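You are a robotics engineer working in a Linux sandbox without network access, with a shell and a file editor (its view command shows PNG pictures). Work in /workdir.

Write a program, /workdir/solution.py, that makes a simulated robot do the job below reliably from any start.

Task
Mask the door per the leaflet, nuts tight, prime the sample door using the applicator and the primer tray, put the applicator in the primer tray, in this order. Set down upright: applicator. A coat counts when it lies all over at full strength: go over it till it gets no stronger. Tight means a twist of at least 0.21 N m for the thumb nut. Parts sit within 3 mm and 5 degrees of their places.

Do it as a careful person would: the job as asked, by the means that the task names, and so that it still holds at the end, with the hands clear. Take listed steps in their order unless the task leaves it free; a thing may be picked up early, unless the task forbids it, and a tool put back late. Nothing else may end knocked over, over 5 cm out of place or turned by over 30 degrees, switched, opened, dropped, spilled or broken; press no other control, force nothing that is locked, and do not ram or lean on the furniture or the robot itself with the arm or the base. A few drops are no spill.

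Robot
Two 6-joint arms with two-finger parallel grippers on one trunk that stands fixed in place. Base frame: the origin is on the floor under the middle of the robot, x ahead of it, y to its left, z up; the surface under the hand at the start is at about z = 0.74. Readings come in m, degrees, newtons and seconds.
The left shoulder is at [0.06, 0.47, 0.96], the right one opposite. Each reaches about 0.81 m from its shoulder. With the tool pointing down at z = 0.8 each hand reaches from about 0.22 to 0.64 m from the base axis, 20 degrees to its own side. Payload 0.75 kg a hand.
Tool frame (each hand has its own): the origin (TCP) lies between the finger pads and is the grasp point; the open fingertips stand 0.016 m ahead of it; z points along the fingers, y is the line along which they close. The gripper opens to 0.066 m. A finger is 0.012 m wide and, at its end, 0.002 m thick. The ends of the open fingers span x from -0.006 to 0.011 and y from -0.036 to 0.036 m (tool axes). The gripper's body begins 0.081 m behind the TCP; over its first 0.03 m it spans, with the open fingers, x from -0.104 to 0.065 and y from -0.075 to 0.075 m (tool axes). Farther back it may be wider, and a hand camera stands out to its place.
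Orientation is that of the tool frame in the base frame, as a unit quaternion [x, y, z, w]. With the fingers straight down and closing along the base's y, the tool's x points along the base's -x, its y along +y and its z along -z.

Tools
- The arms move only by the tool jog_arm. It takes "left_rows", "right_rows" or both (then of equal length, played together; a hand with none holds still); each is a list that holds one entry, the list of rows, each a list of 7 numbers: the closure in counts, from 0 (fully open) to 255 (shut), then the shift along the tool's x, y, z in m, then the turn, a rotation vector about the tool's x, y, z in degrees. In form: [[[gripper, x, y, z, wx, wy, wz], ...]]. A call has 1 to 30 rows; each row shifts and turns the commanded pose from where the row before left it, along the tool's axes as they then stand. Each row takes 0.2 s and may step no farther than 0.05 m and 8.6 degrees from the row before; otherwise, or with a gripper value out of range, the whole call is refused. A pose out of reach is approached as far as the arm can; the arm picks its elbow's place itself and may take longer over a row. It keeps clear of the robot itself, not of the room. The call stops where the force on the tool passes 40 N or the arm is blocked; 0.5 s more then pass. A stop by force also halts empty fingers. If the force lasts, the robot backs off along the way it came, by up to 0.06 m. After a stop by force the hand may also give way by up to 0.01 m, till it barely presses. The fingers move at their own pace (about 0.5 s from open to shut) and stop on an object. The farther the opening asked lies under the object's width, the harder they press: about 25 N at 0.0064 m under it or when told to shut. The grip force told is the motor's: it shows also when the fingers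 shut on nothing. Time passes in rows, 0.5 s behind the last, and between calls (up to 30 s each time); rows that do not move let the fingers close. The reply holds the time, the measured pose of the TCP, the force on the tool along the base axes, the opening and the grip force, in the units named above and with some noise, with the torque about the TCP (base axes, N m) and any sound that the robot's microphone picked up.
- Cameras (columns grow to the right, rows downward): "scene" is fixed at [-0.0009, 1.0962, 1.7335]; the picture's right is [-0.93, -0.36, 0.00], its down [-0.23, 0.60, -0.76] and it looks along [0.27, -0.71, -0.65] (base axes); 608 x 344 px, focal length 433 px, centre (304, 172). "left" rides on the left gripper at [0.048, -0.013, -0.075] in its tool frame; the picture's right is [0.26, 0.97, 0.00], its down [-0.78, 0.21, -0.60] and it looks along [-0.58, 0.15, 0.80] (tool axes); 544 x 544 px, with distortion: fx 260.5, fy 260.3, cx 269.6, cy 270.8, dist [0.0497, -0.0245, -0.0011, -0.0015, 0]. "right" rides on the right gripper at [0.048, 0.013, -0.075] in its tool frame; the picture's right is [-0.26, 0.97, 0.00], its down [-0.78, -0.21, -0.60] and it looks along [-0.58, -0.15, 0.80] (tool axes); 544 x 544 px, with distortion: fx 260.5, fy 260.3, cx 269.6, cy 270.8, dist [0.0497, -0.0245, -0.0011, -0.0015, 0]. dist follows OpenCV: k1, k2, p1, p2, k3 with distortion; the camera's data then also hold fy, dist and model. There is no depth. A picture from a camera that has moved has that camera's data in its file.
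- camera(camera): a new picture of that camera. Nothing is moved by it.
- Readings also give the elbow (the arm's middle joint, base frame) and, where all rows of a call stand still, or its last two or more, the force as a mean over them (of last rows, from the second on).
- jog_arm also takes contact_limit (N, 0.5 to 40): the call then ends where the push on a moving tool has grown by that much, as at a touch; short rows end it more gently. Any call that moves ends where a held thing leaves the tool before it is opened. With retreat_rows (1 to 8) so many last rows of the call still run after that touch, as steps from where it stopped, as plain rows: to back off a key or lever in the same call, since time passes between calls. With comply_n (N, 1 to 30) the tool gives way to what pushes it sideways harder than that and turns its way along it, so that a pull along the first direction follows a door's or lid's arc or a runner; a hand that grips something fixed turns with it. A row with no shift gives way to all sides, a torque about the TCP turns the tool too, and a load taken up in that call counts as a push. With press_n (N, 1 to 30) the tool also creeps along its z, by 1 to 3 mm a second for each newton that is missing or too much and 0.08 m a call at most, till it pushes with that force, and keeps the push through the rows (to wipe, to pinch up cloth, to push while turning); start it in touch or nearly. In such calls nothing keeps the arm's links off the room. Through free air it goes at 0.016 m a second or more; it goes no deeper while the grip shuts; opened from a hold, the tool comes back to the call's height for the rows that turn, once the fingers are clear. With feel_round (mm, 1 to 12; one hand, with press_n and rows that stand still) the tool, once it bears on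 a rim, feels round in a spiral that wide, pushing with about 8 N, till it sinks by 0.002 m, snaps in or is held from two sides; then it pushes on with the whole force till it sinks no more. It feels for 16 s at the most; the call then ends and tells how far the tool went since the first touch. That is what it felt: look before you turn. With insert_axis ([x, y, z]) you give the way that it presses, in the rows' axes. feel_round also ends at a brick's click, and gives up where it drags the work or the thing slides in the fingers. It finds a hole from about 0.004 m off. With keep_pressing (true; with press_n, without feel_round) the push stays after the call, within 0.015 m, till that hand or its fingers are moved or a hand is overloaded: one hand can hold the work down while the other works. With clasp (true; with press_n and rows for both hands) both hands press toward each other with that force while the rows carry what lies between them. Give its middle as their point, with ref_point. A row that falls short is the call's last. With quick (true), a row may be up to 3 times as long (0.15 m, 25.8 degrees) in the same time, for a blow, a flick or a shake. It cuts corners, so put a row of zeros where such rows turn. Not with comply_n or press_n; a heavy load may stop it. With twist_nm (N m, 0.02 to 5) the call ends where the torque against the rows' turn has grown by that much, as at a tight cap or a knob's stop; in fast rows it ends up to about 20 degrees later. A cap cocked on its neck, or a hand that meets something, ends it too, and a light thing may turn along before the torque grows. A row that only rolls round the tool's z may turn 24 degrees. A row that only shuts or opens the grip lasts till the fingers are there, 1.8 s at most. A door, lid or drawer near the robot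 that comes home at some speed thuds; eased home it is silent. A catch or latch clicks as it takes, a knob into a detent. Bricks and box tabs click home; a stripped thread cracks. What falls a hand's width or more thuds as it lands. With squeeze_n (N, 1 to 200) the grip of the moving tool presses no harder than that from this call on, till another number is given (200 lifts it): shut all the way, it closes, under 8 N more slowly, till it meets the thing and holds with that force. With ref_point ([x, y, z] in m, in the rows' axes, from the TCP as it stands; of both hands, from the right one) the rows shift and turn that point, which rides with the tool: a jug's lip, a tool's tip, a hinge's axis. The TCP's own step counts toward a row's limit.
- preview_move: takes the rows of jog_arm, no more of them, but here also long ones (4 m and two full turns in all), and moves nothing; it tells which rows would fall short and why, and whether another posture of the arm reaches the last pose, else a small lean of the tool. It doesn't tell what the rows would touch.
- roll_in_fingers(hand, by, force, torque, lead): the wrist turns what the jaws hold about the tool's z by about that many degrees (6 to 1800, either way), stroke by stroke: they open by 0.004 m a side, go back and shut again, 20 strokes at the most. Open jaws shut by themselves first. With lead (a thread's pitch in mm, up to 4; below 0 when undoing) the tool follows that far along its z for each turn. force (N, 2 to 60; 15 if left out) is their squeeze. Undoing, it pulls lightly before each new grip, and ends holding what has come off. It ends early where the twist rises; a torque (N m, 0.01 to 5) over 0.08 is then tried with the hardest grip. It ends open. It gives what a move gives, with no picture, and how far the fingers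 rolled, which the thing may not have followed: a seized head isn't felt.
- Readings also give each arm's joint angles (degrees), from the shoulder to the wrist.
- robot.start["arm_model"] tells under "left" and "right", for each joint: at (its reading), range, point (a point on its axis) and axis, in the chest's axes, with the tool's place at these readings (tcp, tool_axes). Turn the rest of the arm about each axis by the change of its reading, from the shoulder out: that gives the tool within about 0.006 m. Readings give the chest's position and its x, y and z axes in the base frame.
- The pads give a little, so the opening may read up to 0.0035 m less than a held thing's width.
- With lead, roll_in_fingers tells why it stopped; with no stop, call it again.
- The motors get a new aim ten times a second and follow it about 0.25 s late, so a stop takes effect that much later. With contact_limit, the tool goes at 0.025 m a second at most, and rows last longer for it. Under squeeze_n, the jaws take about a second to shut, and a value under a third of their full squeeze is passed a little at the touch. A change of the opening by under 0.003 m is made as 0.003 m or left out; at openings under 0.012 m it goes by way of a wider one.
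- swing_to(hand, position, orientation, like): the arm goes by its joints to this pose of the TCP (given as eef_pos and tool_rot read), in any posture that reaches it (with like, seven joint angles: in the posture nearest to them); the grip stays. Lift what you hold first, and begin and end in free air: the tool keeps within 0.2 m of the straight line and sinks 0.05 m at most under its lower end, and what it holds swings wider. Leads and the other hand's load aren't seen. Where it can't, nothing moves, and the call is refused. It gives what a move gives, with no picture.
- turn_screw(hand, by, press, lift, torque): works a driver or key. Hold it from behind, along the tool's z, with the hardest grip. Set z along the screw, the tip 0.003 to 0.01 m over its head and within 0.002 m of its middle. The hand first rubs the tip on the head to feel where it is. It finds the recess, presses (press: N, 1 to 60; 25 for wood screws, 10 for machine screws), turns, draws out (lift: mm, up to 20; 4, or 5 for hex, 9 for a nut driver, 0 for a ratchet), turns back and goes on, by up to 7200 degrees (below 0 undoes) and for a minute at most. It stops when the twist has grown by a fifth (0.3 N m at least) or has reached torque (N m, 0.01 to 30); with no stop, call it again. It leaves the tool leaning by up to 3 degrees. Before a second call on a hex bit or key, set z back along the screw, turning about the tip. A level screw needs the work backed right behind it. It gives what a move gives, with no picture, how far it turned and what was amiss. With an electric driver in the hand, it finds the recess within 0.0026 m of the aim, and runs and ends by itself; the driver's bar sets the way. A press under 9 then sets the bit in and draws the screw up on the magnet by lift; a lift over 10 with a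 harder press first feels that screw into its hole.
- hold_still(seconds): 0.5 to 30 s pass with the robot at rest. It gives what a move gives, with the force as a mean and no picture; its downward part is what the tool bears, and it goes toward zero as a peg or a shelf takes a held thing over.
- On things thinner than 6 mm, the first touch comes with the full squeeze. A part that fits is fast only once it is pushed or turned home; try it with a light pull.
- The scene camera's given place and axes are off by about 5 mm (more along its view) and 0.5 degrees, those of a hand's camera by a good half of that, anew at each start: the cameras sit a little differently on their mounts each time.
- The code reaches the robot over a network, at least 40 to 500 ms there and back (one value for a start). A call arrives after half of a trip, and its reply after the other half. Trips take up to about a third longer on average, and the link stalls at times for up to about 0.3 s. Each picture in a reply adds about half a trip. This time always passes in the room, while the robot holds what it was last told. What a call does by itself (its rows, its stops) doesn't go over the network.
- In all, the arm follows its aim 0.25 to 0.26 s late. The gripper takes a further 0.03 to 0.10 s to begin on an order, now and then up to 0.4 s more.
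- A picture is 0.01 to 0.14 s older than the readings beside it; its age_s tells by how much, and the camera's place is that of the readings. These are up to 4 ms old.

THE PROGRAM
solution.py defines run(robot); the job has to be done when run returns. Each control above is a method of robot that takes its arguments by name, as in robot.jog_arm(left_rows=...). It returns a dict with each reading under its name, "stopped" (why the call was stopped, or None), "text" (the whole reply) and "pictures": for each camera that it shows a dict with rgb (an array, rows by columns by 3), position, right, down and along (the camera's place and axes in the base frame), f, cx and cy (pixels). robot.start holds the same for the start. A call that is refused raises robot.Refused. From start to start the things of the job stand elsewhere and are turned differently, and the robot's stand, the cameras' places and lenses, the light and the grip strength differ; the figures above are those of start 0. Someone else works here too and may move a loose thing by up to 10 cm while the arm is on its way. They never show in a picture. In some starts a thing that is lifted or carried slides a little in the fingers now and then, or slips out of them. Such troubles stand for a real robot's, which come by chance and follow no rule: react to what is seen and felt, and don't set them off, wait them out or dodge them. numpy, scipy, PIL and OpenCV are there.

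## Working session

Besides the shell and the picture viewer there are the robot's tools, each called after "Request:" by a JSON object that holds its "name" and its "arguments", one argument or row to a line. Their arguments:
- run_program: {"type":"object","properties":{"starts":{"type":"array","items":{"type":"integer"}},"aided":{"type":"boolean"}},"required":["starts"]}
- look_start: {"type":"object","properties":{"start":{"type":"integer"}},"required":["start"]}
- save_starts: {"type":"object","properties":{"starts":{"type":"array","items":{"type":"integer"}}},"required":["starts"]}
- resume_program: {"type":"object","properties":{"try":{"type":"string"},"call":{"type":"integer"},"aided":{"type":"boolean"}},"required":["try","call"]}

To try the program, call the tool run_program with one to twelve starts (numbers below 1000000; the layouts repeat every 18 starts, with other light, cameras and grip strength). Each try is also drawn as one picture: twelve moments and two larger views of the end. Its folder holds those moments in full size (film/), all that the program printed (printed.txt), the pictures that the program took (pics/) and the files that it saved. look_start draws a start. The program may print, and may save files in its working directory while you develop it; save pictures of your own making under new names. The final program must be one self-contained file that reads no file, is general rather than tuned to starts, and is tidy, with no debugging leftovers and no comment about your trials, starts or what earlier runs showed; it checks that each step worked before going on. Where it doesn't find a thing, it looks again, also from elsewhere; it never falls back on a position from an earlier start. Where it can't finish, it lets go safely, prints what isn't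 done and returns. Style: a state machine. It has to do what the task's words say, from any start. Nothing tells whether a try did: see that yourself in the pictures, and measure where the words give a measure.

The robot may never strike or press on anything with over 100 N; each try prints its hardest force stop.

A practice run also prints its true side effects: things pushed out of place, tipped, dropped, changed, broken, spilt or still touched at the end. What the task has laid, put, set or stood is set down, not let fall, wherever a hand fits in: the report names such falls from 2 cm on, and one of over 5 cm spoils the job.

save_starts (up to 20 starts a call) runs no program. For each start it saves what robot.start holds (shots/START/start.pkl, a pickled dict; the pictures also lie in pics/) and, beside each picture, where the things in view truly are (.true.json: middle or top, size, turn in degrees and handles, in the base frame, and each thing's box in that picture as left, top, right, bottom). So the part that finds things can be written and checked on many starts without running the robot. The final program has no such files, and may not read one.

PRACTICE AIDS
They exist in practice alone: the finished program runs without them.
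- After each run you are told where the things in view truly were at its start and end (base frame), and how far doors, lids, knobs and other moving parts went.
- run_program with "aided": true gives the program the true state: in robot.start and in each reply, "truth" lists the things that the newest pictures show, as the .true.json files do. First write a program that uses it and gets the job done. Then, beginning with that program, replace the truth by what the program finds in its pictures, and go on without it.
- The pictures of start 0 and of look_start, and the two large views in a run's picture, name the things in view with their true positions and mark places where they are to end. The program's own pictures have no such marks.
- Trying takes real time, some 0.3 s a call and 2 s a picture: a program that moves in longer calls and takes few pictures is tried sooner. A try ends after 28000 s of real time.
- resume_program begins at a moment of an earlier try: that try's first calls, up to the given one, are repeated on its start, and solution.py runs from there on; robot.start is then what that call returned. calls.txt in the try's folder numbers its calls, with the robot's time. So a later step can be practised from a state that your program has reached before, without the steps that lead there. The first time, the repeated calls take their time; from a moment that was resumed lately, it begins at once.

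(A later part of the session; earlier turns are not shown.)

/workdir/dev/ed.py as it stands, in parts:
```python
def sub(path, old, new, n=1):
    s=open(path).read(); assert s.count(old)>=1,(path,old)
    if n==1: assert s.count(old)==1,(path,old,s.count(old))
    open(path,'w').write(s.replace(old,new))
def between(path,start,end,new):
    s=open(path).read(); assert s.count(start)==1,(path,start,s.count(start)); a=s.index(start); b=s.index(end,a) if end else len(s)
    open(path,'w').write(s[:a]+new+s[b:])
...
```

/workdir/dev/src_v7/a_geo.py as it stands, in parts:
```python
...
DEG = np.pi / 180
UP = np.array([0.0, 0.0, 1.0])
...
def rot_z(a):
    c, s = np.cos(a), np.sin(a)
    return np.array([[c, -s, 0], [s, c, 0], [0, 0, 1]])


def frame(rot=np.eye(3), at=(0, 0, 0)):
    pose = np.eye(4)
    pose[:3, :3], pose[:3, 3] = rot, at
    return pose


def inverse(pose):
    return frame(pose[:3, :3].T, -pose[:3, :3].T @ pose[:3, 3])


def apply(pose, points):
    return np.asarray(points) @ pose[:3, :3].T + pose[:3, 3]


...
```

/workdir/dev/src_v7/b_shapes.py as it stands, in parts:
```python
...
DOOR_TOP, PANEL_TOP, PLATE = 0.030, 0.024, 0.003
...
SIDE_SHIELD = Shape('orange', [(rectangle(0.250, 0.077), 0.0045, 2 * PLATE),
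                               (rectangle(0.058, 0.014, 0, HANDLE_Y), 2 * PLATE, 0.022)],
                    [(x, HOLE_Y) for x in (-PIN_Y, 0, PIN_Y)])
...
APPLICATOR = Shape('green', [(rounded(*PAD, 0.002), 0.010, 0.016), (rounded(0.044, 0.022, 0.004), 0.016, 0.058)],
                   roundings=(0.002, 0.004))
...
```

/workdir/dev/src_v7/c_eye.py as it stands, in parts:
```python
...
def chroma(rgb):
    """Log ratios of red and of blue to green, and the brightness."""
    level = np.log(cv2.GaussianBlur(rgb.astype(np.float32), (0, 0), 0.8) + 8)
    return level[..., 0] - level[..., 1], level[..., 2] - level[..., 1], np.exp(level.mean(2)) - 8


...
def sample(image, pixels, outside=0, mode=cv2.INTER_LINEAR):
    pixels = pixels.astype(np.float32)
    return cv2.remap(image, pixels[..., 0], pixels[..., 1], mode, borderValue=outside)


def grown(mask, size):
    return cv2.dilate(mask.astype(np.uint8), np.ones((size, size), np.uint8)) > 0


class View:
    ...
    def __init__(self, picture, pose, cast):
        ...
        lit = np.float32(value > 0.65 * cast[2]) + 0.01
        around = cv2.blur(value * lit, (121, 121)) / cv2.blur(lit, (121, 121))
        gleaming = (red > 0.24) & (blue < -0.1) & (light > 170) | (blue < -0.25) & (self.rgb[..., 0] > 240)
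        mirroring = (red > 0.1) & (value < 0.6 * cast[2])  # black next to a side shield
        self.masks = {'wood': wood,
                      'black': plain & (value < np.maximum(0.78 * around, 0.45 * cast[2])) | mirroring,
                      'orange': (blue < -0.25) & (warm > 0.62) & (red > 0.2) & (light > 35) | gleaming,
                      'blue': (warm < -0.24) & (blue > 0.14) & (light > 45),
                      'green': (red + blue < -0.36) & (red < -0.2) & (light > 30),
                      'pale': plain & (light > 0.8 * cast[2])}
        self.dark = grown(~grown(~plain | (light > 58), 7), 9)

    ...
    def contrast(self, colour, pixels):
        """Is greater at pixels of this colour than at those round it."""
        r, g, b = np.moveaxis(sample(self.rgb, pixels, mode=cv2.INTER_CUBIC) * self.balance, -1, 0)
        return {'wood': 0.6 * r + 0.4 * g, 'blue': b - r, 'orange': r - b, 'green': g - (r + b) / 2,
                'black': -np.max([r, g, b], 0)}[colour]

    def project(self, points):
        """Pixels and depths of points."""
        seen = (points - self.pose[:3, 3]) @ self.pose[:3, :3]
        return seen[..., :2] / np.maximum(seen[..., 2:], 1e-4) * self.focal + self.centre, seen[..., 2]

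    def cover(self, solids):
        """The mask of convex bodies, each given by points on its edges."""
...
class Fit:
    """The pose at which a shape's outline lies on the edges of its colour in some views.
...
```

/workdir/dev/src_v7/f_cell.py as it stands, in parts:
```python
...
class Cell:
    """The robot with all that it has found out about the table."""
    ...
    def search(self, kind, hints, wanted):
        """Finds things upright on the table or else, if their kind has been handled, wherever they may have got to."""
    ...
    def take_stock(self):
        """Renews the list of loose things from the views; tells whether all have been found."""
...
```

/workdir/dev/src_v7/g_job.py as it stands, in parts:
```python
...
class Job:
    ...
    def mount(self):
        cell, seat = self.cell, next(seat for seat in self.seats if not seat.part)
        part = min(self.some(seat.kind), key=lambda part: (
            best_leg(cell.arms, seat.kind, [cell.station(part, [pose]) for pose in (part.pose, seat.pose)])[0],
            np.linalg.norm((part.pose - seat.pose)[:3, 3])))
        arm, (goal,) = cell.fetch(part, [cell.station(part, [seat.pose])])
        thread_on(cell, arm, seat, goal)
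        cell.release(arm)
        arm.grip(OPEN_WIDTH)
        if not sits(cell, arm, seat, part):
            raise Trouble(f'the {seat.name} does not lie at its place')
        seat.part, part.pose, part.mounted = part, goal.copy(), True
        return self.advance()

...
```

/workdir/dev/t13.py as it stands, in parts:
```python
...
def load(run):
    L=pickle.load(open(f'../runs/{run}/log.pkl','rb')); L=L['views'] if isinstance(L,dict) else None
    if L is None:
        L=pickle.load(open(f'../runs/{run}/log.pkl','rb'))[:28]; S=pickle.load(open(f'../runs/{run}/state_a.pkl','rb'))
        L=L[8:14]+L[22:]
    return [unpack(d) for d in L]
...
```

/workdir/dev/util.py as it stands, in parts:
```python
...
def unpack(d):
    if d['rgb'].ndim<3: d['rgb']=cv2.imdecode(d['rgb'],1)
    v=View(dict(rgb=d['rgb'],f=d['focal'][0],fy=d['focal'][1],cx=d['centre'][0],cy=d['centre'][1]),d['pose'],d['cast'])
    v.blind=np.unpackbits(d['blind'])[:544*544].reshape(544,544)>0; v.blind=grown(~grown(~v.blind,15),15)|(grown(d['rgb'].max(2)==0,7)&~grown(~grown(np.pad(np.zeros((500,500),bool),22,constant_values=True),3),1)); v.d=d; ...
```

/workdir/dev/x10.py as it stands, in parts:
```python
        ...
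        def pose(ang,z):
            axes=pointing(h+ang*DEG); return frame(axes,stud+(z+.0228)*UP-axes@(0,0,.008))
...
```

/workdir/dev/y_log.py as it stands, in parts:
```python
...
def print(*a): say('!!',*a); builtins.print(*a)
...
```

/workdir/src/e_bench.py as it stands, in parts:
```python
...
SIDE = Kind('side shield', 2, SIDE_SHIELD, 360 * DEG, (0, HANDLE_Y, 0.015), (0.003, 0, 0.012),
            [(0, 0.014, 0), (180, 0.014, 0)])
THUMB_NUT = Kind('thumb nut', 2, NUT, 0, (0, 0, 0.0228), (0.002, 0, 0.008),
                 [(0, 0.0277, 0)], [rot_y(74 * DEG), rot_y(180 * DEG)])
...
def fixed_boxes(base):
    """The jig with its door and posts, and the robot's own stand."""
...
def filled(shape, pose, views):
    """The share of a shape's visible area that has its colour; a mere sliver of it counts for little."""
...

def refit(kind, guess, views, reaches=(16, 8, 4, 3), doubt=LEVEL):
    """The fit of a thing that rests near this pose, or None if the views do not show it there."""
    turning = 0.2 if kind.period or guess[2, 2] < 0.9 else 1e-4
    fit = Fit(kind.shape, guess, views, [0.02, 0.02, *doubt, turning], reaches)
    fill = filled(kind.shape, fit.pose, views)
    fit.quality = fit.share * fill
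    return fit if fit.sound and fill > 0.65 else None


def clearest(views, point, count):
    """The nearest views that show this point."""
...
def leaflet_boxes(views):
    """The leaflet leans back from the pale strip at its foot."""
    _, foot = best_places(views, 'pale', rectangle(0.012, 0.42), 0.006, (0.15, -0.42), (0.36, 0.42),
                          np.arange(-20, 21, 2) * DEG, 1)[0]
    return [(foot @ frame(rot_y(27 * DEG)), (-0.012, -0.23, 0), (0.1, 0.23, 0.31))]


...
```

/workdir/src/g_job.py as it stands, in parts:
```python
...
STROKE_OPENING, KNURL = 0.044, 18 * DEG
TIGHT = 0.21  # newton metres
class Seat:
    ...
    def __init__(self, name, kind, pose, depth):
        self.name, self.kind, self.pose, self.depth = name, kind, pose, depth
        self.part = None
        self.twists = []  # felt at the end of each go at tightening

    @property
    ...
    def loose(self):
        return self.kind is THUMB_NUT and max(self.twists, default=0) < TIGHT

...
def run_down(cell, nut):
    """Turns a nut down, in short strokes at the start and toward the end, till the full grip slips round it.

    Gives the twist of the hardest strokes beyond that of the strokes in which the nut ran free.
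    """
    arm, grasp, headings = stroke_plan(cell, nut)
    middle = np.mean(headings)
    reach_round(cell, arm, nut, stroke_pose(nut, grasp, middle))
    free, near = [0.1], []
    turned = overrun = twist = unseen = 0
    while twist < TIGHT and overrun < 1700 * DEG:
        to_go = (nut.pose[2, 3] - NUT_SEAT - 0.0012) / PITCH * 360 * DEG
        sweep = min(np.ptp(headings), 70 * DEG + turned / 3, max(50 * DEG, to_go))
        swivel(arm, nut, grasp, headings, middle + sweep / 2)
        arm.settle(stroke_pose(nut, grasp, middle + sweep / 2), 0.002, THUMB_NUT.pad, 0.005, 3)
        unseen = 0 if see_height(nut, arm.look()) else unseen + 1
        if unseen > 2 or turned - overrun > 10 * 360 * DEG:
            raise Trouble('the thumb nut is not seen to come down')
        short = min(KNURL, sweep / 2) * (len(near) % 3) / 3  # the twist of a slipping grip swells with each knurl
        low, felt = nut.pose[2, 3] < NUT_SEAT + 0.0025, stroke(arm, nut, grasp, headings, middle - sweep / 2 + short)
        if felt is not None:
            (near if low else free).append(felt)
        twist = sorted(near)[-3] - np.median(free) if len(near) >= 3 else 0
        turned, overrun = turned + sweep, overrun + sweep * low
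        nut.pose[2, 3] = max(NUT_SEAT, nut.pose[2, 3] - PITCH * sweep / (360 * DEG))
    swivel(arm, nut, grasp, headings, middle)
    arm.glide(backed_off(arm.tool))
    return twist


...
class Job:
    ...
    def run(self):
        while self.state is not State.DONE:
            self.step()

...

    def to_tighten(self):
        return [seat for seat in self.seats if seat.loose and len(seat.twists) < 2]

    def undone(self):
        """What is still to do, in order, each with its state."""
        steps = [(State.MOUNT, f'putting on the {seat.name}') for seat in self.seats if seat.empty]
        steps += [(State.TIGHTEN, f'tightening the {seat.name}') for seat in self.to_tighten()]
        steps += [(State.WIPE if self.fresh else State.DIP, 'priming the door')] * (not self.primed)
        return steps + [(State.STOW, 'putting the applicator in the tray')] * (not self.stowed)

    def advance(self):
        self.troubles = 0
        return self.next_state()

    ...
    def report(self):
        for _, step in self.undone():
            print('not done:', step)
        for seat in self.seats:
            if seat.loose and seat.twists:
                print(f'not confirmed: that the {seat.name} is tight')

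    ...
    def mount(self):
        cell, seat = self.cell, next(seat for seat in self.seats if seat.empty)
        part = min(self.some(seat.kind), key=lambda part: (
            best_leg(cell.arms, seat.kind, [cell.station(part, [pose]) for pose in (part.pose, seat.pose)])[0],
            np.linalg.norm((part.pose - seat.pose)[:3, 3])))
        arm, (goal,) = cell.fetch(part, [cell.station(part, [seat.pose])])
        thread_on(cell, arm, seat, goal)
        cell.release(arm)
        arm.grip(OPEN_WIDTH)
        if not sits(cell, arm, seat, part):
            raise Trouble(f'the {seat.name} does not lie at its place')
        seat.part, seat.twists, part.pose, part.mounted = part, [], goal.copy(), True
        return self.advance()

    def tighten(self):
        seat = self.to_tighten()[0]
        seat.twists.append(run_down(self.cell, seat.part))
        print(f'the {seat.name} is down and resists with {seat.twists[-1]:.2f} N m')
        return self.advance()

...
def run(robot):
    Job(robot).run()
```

View /workdir/view/a.png

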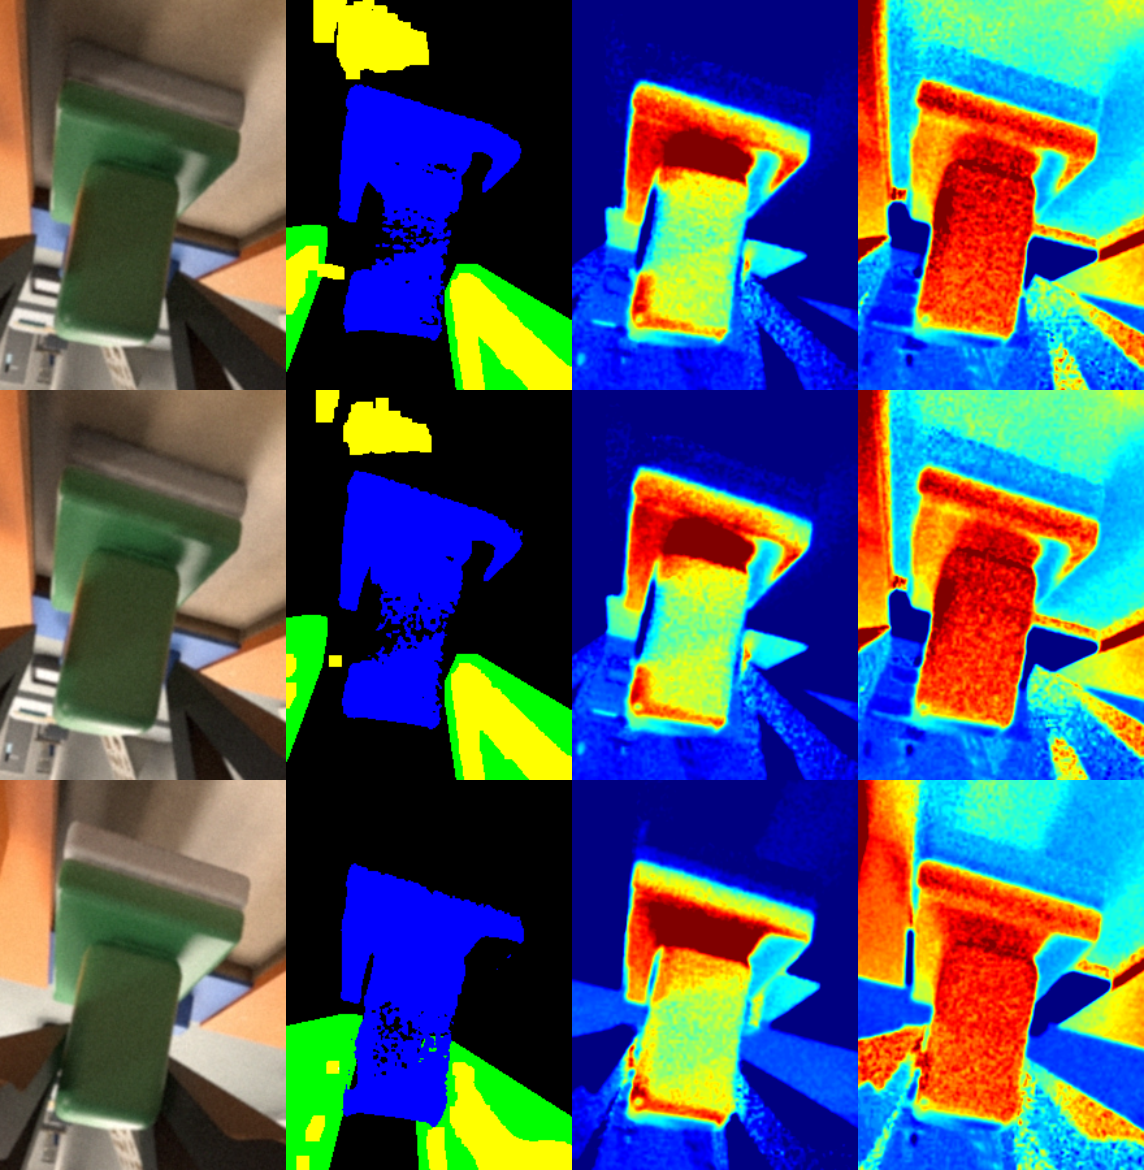

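```bash
cd /workdir/dev; nproc; cat > t55.py <<'EOF'
from util import *
from g_job import *
import re,multiprocessing as mp
cv2.setNumThreads(1)
def one(run):
    L=pickle.load(open(run+'/log.pkl','rb')); out=[]
    for d in L:
        if d['load']=='applicator':
            v=unpack(d); P=d['tool']@inverse(d['hold']); red,blue,light=chroma(v.rgb); red=red-d['cast'][0]; blue=blue-d['cast'][1]
            row=[]
            for m in (v.masks['green'], (red+blue<-0.36)&(red<np.where(light<120,-0.1,-0.2))&(light>30),(red+blue<-0.33)&(red<np.where(light<120,-0.06,-0.15))&(light>30)):
                v.masks['green']=m
                f=Fit(APPLICATOR,P,[v],[0.004, 0.001, 0.004, 1 * DEG, 4 * DEG, 1 * DEG],axes=d['tool'][:3,:3])
                body=grown(v.cover([apply(f.pose,s) for s in APPLICATOR.solids]),9)
                row.append((f.count,f.share,(m&~body&~v.blind).sum(),filled(APPLICATOR,f.pose,[v]),*f.pose[:3,3]*1000))
            out.append(row)
    return run,np.array(out)
if __name__=='__main__':
    R=[r for r in mp.Pool(8).map(one,sorted(glob.glob('../runs/03[247]_*'))) if len(r[1])]
    for r,a in R: print(r[8:],'share min',a[:,:,1].min(0),'mean',a[:,:,1].mean(0),'outside',a[:,:,2].max(0),'fill',a[:,:,3].min(0),'dpos',np.linalg.norm(a[:,1:,4:]-a[:,:1,4:],axis=2).max(0))
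EOF
python t55.py
cat > t56.py <<'EOF'
from util import *
from g_job import *
import re,multiprocessing as mp
cv2.setNumThreads(1)
def holes_show(shape,pose,views):
    spots=apply(pose,np.array([shape.holes*(1,side,1)+PLATE*UP for side in (1,-1)]))
    tot=np.full(2,1.0); n=0
    for view in views:
        pixels,depth=view.project(spots)
        seen=((depth>0.03)&(sample(view.blind.astype(np.float32),pixels,1)<0.01)).all(0)
        tot+=np.maximum(view.contrast(shape.colour,pixels)[:,seen],0).sum(1); n+=seen.sum()
    return tot[0]/tot[1],n
def one(run):
    L=pickle.load(open(run+'/log.pkl','rb')); txt=open(run+'/out.txt').read(); out=[]
    m=re.search(r'(\d+) stock complete True (.*)',txt); n=int(m[1])
    S=[unpack(d) for d in L if d.get('stock')==n]
    for x,y,z,yaw in re.findall(r'side  (-?\d+) (-?\d+) (-?\d+) (-?\d+)',m[2]):
        g=frame(rot_z(int(yaw)*DEG),(int(x)/1000,int(y)/1000,0)); V=clearest(S,g[:3,3],5); f=refit(SIDE,g,V)
        out.append('S %.2f/%d'%holes_show(SIDE_SHIELD,f.pose,V))
    D={d['n']:d for d in L}
    for m in re.finditer(r'take side shield .* at \[ *(\S+) +(\S+) +(\S+) *\] (-?\d+)\n *(\d+)   check side shield \[.*\n *(\d+)   check side',txt):
        g=frame(rot_z(int(m[4])*DEG),np.array([m[1],m[2],m[3]],float)/1000)
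        for k in (5,6):
            v=unpack(D[int(m[k])]); f=refit(SIDE,g,[v],(30,16,8,4,3))
            if f: out.append('%.2f/%d'%holes_show(SIDE_SHIELD,f.pose,[v]))
    return run[8:],out
if __name__=='__main__':
    for r,o in mp.Pool(8).map(one,sorted(glob.glob('../runs/03[247]_*'))): print(r,' '.join(o))
EOF
python t56.py
```

```text
2
032_start100 share min [0.707 0.721 0.721] mean [0.818 0.84  0.845] outside [22. 22. 25.] fill [0.811 0.819 0.829] dpos [0.176 0.181]
032_start101 share min [0.362 0.348 0.515] mean [0.709 0.741 0.761] outside [1593. 1576.    0.] fill [0.633 0.763 0.838] dpos [2.317 7.088]
032_start90 share min [0.721 0.721 0.779] mean [0.9   0.907 0.93 ] outside [ 7. 11. 15.] fill [0.81  0.811 0.82 ] dpos [0.073 0.148]
032_start91 share min [0.58  0.568 0.494] mean [0.734 0.74  0.761] outside [207. 216. 167.] fill [0.853 0.907 0.912] dpos [0.212 0.652]
032_start92 share min [0.735 0.776 0.815] mean [0.903 0.901 0.901] outside [7. 7. 8.] fill [0.783 0.797 0.832] dpos [0.349 0.389]
032_start93 share min [0.6   0.661 0.695] mean [0.88  0.883 0.883] outside [2. 9. 9.] fill [0.799 0.83  0.856] dpos [0.176 0.333]
032_start94 share min [0.629 0.629 0.629] mean [0.865 0.874 0.878] outside [37. 37. 42.] fill [0.794 0.814 0.843] dpos [0.181 0.167]
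032_start95 share min [0.66  0.694 0.714] mean [0.854 0.859 0.859] outside [0. 0. 0.] fill [0.804 0.823 0.85 ] dpos [0.183 0.141]
032_start96 share min [0.754 0.785 0.873] mean [0.919 0.944 0.976] outside [ 8. 13. 16.] fill [0.976 0.979 0.987] dpos [0.152 0.214]
032_start97 share min [0.69 0.76 0.76] mean [0.798 0.844 0.858] outside [12. 15. 19.] fill [0.789 0.808 0.831] dpos [0.197 0.194]
032_start98 share min [0.41  0.427 0.4  ] mean [0.643 0.664 0.667] outside [202. 190. 206.] fill [0.645 0.88  0.892] dpos [1.941 2.652]
032_start99 share min [0.649 0.691 0.754] mean [0.802 0.837 0.858] outside [ 8. 14. 15.] fill [0.746 0.769 0.798] dpos [0.591 0.474]
034_start102 share min [0.675 0.675 0.675] mean [0.854 0.861 0.857] outside [44. 44. 48.] fill [0.771 0.799 0.825] dpos [0.269 0.241]
034_start103 share min [0.698 0.704 0.722] mean [0.797 0.806 0.813] outside [0. 0. 0.] fill [0.781 0.804 0.825] dpos [0.922 0.887]
034_start104 share min [0.552 0.683 0.698] mean [0.83  0.842 0.836] outside [29. 29. 39.] fill [0.813 0.833 0.863] dpos [0.306 0.268]
034_start105 share min [0.567 0.61  0.559] mean [0.872 0.881 0.88 ] outside [ 8. 11. 14.] fill [0.949 0.952 0.954] dpos [0.531 0.552]
034_start106 share min [0.857 0.857 0.857] mean [0.91  0.913 0.91 ] outside [0. 0. 0.] fill [0.985 0.992 0.994] dpos [0.208 0.208]
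034_start107 share min [0.719 0.719 0.754] mean [0.878 0.874 0.876] outside [7. 7. 8.] fill [0.889 0.907 0.92 ] dpos [0.081 0.059]
034_start108 share min [0.742 0.742 0.773] mean [0.864 0.875 0.904] outside [ 8. 13. 13.] fill [0.823 0.823 0.832] dpos [0.036 0.109]
034_start109 share min [0.547 0.578 0.625] mean [0.747 0.754 0.773] outside [0. 0. 0.] fill [0.77  0.873 0.879] dpos [0.298 0.251]
034_start110 share min [0.76  0.821 0.821] mean [0.897 0.898 0.895] outside [2. 2. 3.] fill [0.862 0.875 0.907] dpos [0.131 0.154]
034_start111 share min [0.59  0.65  0.667] mean [0.885 0.892 0.889] outside [ 7. 12. 14.] fill [0.779 0.879 0.895] dpos [0.154 0.256]
034_start113 share min [0.66  0.7   0.761] mean [0.866 0.873 0.878] outside [0. 0. 0.] fill [0.773 0.795 0.828] dpos [0.15 0.15]
037_start114 share min [0.695 0.763 0.828] mean [0.905 0.921 0.936] outside [ 6. 10. 14.] fill [0.972 0.978 0.983] dpos [0.082 0.127]
037_start115 share min [0.704 0.759 0.833] mean [0.843 0.867 0.886] outside [11. 15. 19.] fill [0.785 0.809 0.831] dpos [0.144 0.168]
037_start116 share min [0.597 0.632 0.652] mean [0.81  0.813 0.825] outside [ 9. 17. 19.] fill [0.848 0.895 0.906] dpos [0.869 0.814]
037_start117 share min [0.741 0.815 0.833] mean [0.889 0.91  0.915] outside [10. 17. 17.] fill [0.811 0.828 0.837] dpos [0.262 0.348]
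037_start118 share min [0.714 0.732 0.772] mean [0.824 0.829 0.838] outside [2. 2. 2.] fill [0.808 0.825 0.835] dpos [0.19  0.257]
037_start119 share min [0.421 0.431 0.438] mean [0.662 0.693 0.692] outside [19. 24. 31.] fill [0.75  0.905 0.921] dpos [1.012 0.85 ]
037_start120 share min [0.643 0.643 0.643] mean [0.856 0.862 0.863] outside [54. 54. 57.] fill [0.798 0.819 0.849] dpos [0.753 0.584]
037_start121 share min [0.698 0.769 0.769] mean [0.804 0.829 0.853] outside [0. 0. 0.] fill [0.826 0.834 0.843] dpos [0.187 0.236]
037_start122 share min [0.696 0.782 0.765] mean [0.892 0.896 0.899] outside [4. 4. 4.] fill [0.82  0.837 0.872] dpos [0.188 0.382]
037_start123 share min [0.887 0.887 0.887] mean [0.947 0.937 0.934] outside [11. 14. 19.] fill [0.982 0.988 0.994] dpos [0.038 0.043]
037_start124 share min [0.743 0.743 0.743] mean [0.875 0.88  0.877] outside [0. 0. 0.] fill [0.987 0.991 0.993] dpos [0.139 0.277]
037_start125 share min [0.683 0.683 0.717] mean [0.893 0.893 0.893] outside [19. 19. 23.] fill [0.713 0.871 0.884] dpos [0.183 0.163]
032_start100 S 0.49/12 S 0.43/10 0.19/2 0.15/2 0.49/2 0.04/2 0.15/1
032_start101 S 0.66/13 S 0.30/5 0.05/2 1.00/0 0.06/2 1.00/0 0.07/2 0.20/2
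032_start90 S 0.46/12 S 0.33/8 0.55/2 0.91/1 0.54/2 0.80/2 0.00/2 1.00/0 0.04/3 0.02/1
032_start91 S 0.46/10 S 0.30/12 0.01/2 0.03/1 0.02/2 0.05/1 0.06/2 0.31/2
032_start92 S 0.69/13 S 0.60/10 0.15/2 0.52/1 0.10/2 0.37/1
032_start93 S 0.64/12 S 0.64/10 0.04/3 1.00/0 0.05/2 1.00/0 0.06/2 0.27/1
032_start94 S 0.64/12 S 0.64/10 0.12/2 0.46/2 0.05/2 0.03/1
032_start95 S 0.38/11 S 0.35/8 0.07/2 0.28/2 0.08/2 0.37/1
032_start96 S 0.60/12 S 0.42/12 0.07/2 0.61/1 0.03/3 0.03/3 0.07/1
032_start97 S 0.42/9 S 0.41/11 0.18/2 0.53/2 0.04/2 0.21/2
032_start98 S 0.55/13 S 0.55/11 0.04/3 1.00/0 0.08/2 0.26/1
032_start99 S 0.36/8 S 0.38/7 0.27/2 0.54/2 0.05/2 0.30/1
034_start102 S 0.34/11 S 0.42/10 0.15/2 0.46/2 0.03/2 0.23/1
034_start103 S 0.32/8 S 0.61/12 0.01/3 0.06/1 0.09/2 0.29/1
034_start104 S 0.43/9 S 0.60/8 0.08/2 0.03/1 0.09/2 0.42/1
034_start105 S 0.25/6 S 0.41/9 0.16/2 0.45/2 0.05/2 0.27/1
034_start106 S 0.52/9 S 0.31/8 0.02/3 1.00/0 0.03/2 0.24/1
034_start107 S 0.57/11 S 0.40/7 0.04/3 1.00/0 0.02/2 0.20/1
034_start108 S 0.55/14 S 0.27/11 0.55/2 0.68/2 0.00/2 0.01/1 0.02/3 0.01/3 0.02/1
034_start109 S 0.53/9 S 0.37/11 0.02/2 0.06/1 0.02/2 0.38/1
034_start110 S 0.55/12 S 0.41/9 0.06/2 0.38/1 0.03/2 0.16/2
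034_start111 S 0.65/13 S 0.58/12 0.03/2 1.00/0 0.06/2 0.29/1
034_start112 S 0.66/12 S 0.55/8 0.20/2 0.50/2 0.21/2 0.51/1 0.06/2 0.05/1
034_start113 S 0.41/12 S 0.52/8 0.10/2 0.35/2 0.07/2 0.39/1
037_start114 S 0.58/12 S 0.32/12 0.06/3 1.00/0 0.00/2 0.04/1
037_start115 S 0.47/9 S 0.47/12 0.25/2 0.05/1 0.14/2 0.49/2 0.03/2 0.19/2
037_start116 S 0.59/14 S 0.64/11 0.05/3 1.00/0 0.09/2 0.41/1
037_start117 S 0.44/8 S 0.29/8 0.17/2 0.54/2 0.02/2 0.03/2 0.21/1
037_start118 S 0.38/9 S 0.42/11 0.28/2 0.58/2 0.06/2 0.26/1
037_start119 S 0.76/13 S 1.61/8 6.70/2 11.85/1 0.06/2 1.00/0 0.11/2 0.30/1
037_start120 S 0.32/10 S 0.33/6 0.17/2 0.44/2 0.04/2 0.26/1
037_start121 S 0.65/13 S 0.45/7 0.04/3 1.00/0 0.05/2 0.14/1
037_start122 S 0.57/10 S 0.35/11 0.03/2 0.03/1 0.05/2 0.27/1
037_start123 S 0.41/7 S 0.50/9 0.20/2 0.51/2 0.11/2 0.21/1
037_start124 S 0.64/12 S 0.39/9 0.28/2 0.61/2 0.04/2 0.22/1
037_start125 S 0.65/13 S 0.47/9 0.00/3 1.00/0 0.04/2 0.30/1
```

```bash
cd /workdir/dev; cat > /tmp/e2.py <<'EOF'
import sys; sys.path.insert(0,'/workdir/dev')
from ed import *
sub(C,"""                      'green': (red + blue < -0.36) & (red < -0.2) & (light > 30),""",
"""                      'green': (red + blue < -0.33) & (red < np.where(light < 120, -0.06, -0.15)) & (light > 30),""")
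sub(E,'''def refit(''','''def wrong_way_round(shape, pose, views):
    """Tells whether the colour is stronger at a shape's holes than across its long axis from them."""
    spots = apply(pose, [shape.holes * (1, side, 1) + PLATE * UP for side in (1, -1)])
    strength = np.full(2, 50.0)
    for view in views:
        pixels, depth = view.project(spots)
        seen = ((depth > 0.03) & (sample(view.blind.astype(np.float32), pixels, 1) < 0.01)).all(0)
        strength += np.maximum(view.contrast(shape.colour, pixels)[:, seen], 0).sum(1)
    return strength[0] > 1.15 * strength[1]


def refit(''')
sub(E,"return fit if fit.sound and fill > 0.65 else None","return fit if fit.sound and fill > 0.65 and not wrong_way_round(kind.shape, fit.pose, views) else None")
sub(G,'''        self.twists = []  # felt at the end of each go at tightening
''','''        self.twist = None  # that a nut resists with, once it has been run down
''')
sub(G,"return self.kind is THUMB_NUT and max(self.twists, default=0) < TIGHT","return self.kind is THUMB_NUT and self.twist is None")
sub(G,"overrun < 1700 * DEG","overrun < 2600 * DEG")
sub(G,"short = min(KNURL, sweep / 2) * (len(near) % 3) / 3  # the twist of a slipping grip swells with each knurl",
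      "short = min(KNURL, sweep / 2) * (0.382 * len(near) % 1)  # a slipping grip's twist swells with each knurl")
between(G,"    def to_tighten(self):","    def undone(self):","")
sub(G,"for seat in self.to_tighten()]","for seat in self.seats if seat.loose]")
sub(G,"if seat.loose and seat.twists:","if seat.twist is not None and seat.twist < TIGHT:")
sub(G,"seat.part, seat.twists, part.pose, part.mounted = part, [], goal.copy(), True","seat.part, part.pose, part.mounted = part, goal.copy(), True")
between(G,"        seat = self.to_tighten()[0]","        return self.advance()","""        seat = next(seat for seat in self.seats if seat.loose)
        seat.twist = run_down(self.cell, seat.part)
        print(f'the {seat.name} is down and resists with {seat.twist:.2f} N m')
""")
EOF
python /tmp/e2.py; awk 'length>120' ../src/*.py; cd ..; dev/mk2.sh src/[a-g]_*.py dev/y_log.py; python -c "import solution"; cat > dev/t57.py <<'EOF'
from util import *
from g_job import *
import re,multiprocessing as mp
cv2.setNumThreads(1)
def one(run):
    L=pickle.load(open(run+'/log.pkl','rb')); txt=open(run+'/out.txt').read()
    m=re.search(r'(\d+) stock complete True (.*)',txt); n=int(m[1])
    c=Cell.__new__(Cell); c.views=[unpack(d) for d in L if d.get('stock')==n]; c.things=[]; c.handled=set()
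    c.fixed=fixed_boxes(frame(at=(-2,0,0))); c.leaflet=leaflet_boxes(c.views)
    ok=c.take_stock()
    old=np.array(re.findall(r'(-?\d+) (-?\d+) (-?\d+) (-?\d+) tilt',m[2]),float)
    out=[]
    for t in c.things:
        p=t.pose[:3,3]*1000; k=np.linalg.norm(old[:,:2]-p[:2],axis=1).argmin(); y=np.arctan2(t.pose[1,0],t.pose[0,0])/DEG; per=t.kind.period/DEG
        dy=(y-old[k,3]+per/2)%per-per/2 if per else 0
        if np.linalg.norm(old[k,:3]-p)>3.5 or abs(dy)>3: out.append((t.kind.name,p,y,old[k]))
    return run[8:],ok,out
if __name__=='__main__':
    for r in mp.Pool(2).imap(one,sorted(glob.glob('../runs/03[47]_*'))): print(*r,flush=True)
EOF
cd dev; time python t57.py
```

```text
034_start102 True []
034_start103 True []
034_start104 True []
034_start105 True []
034_start106 True []
034_start107 True []
034_start108 True []
034_start109 True []
034_start110 True []
034_start111 True []
034_start112 True []
034_start113 True []
037_start114 True []
037_start115 True []
037_start116 True []
037_start117 True []
037_start118 True []
037_start119 True [('side shield', array([ 57.598, 299.483,  -1.139]), np.float64(1.8825352438494425), array([  58.,  299.,   -2., -177.]))]
037_start120 True []
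037_start121 True []
037_start122 True []
037_start123 True []
037_start124 True []
037_start125 True []
real	2m47.561s
user	5m23.022s
sys	0m6.823s
```

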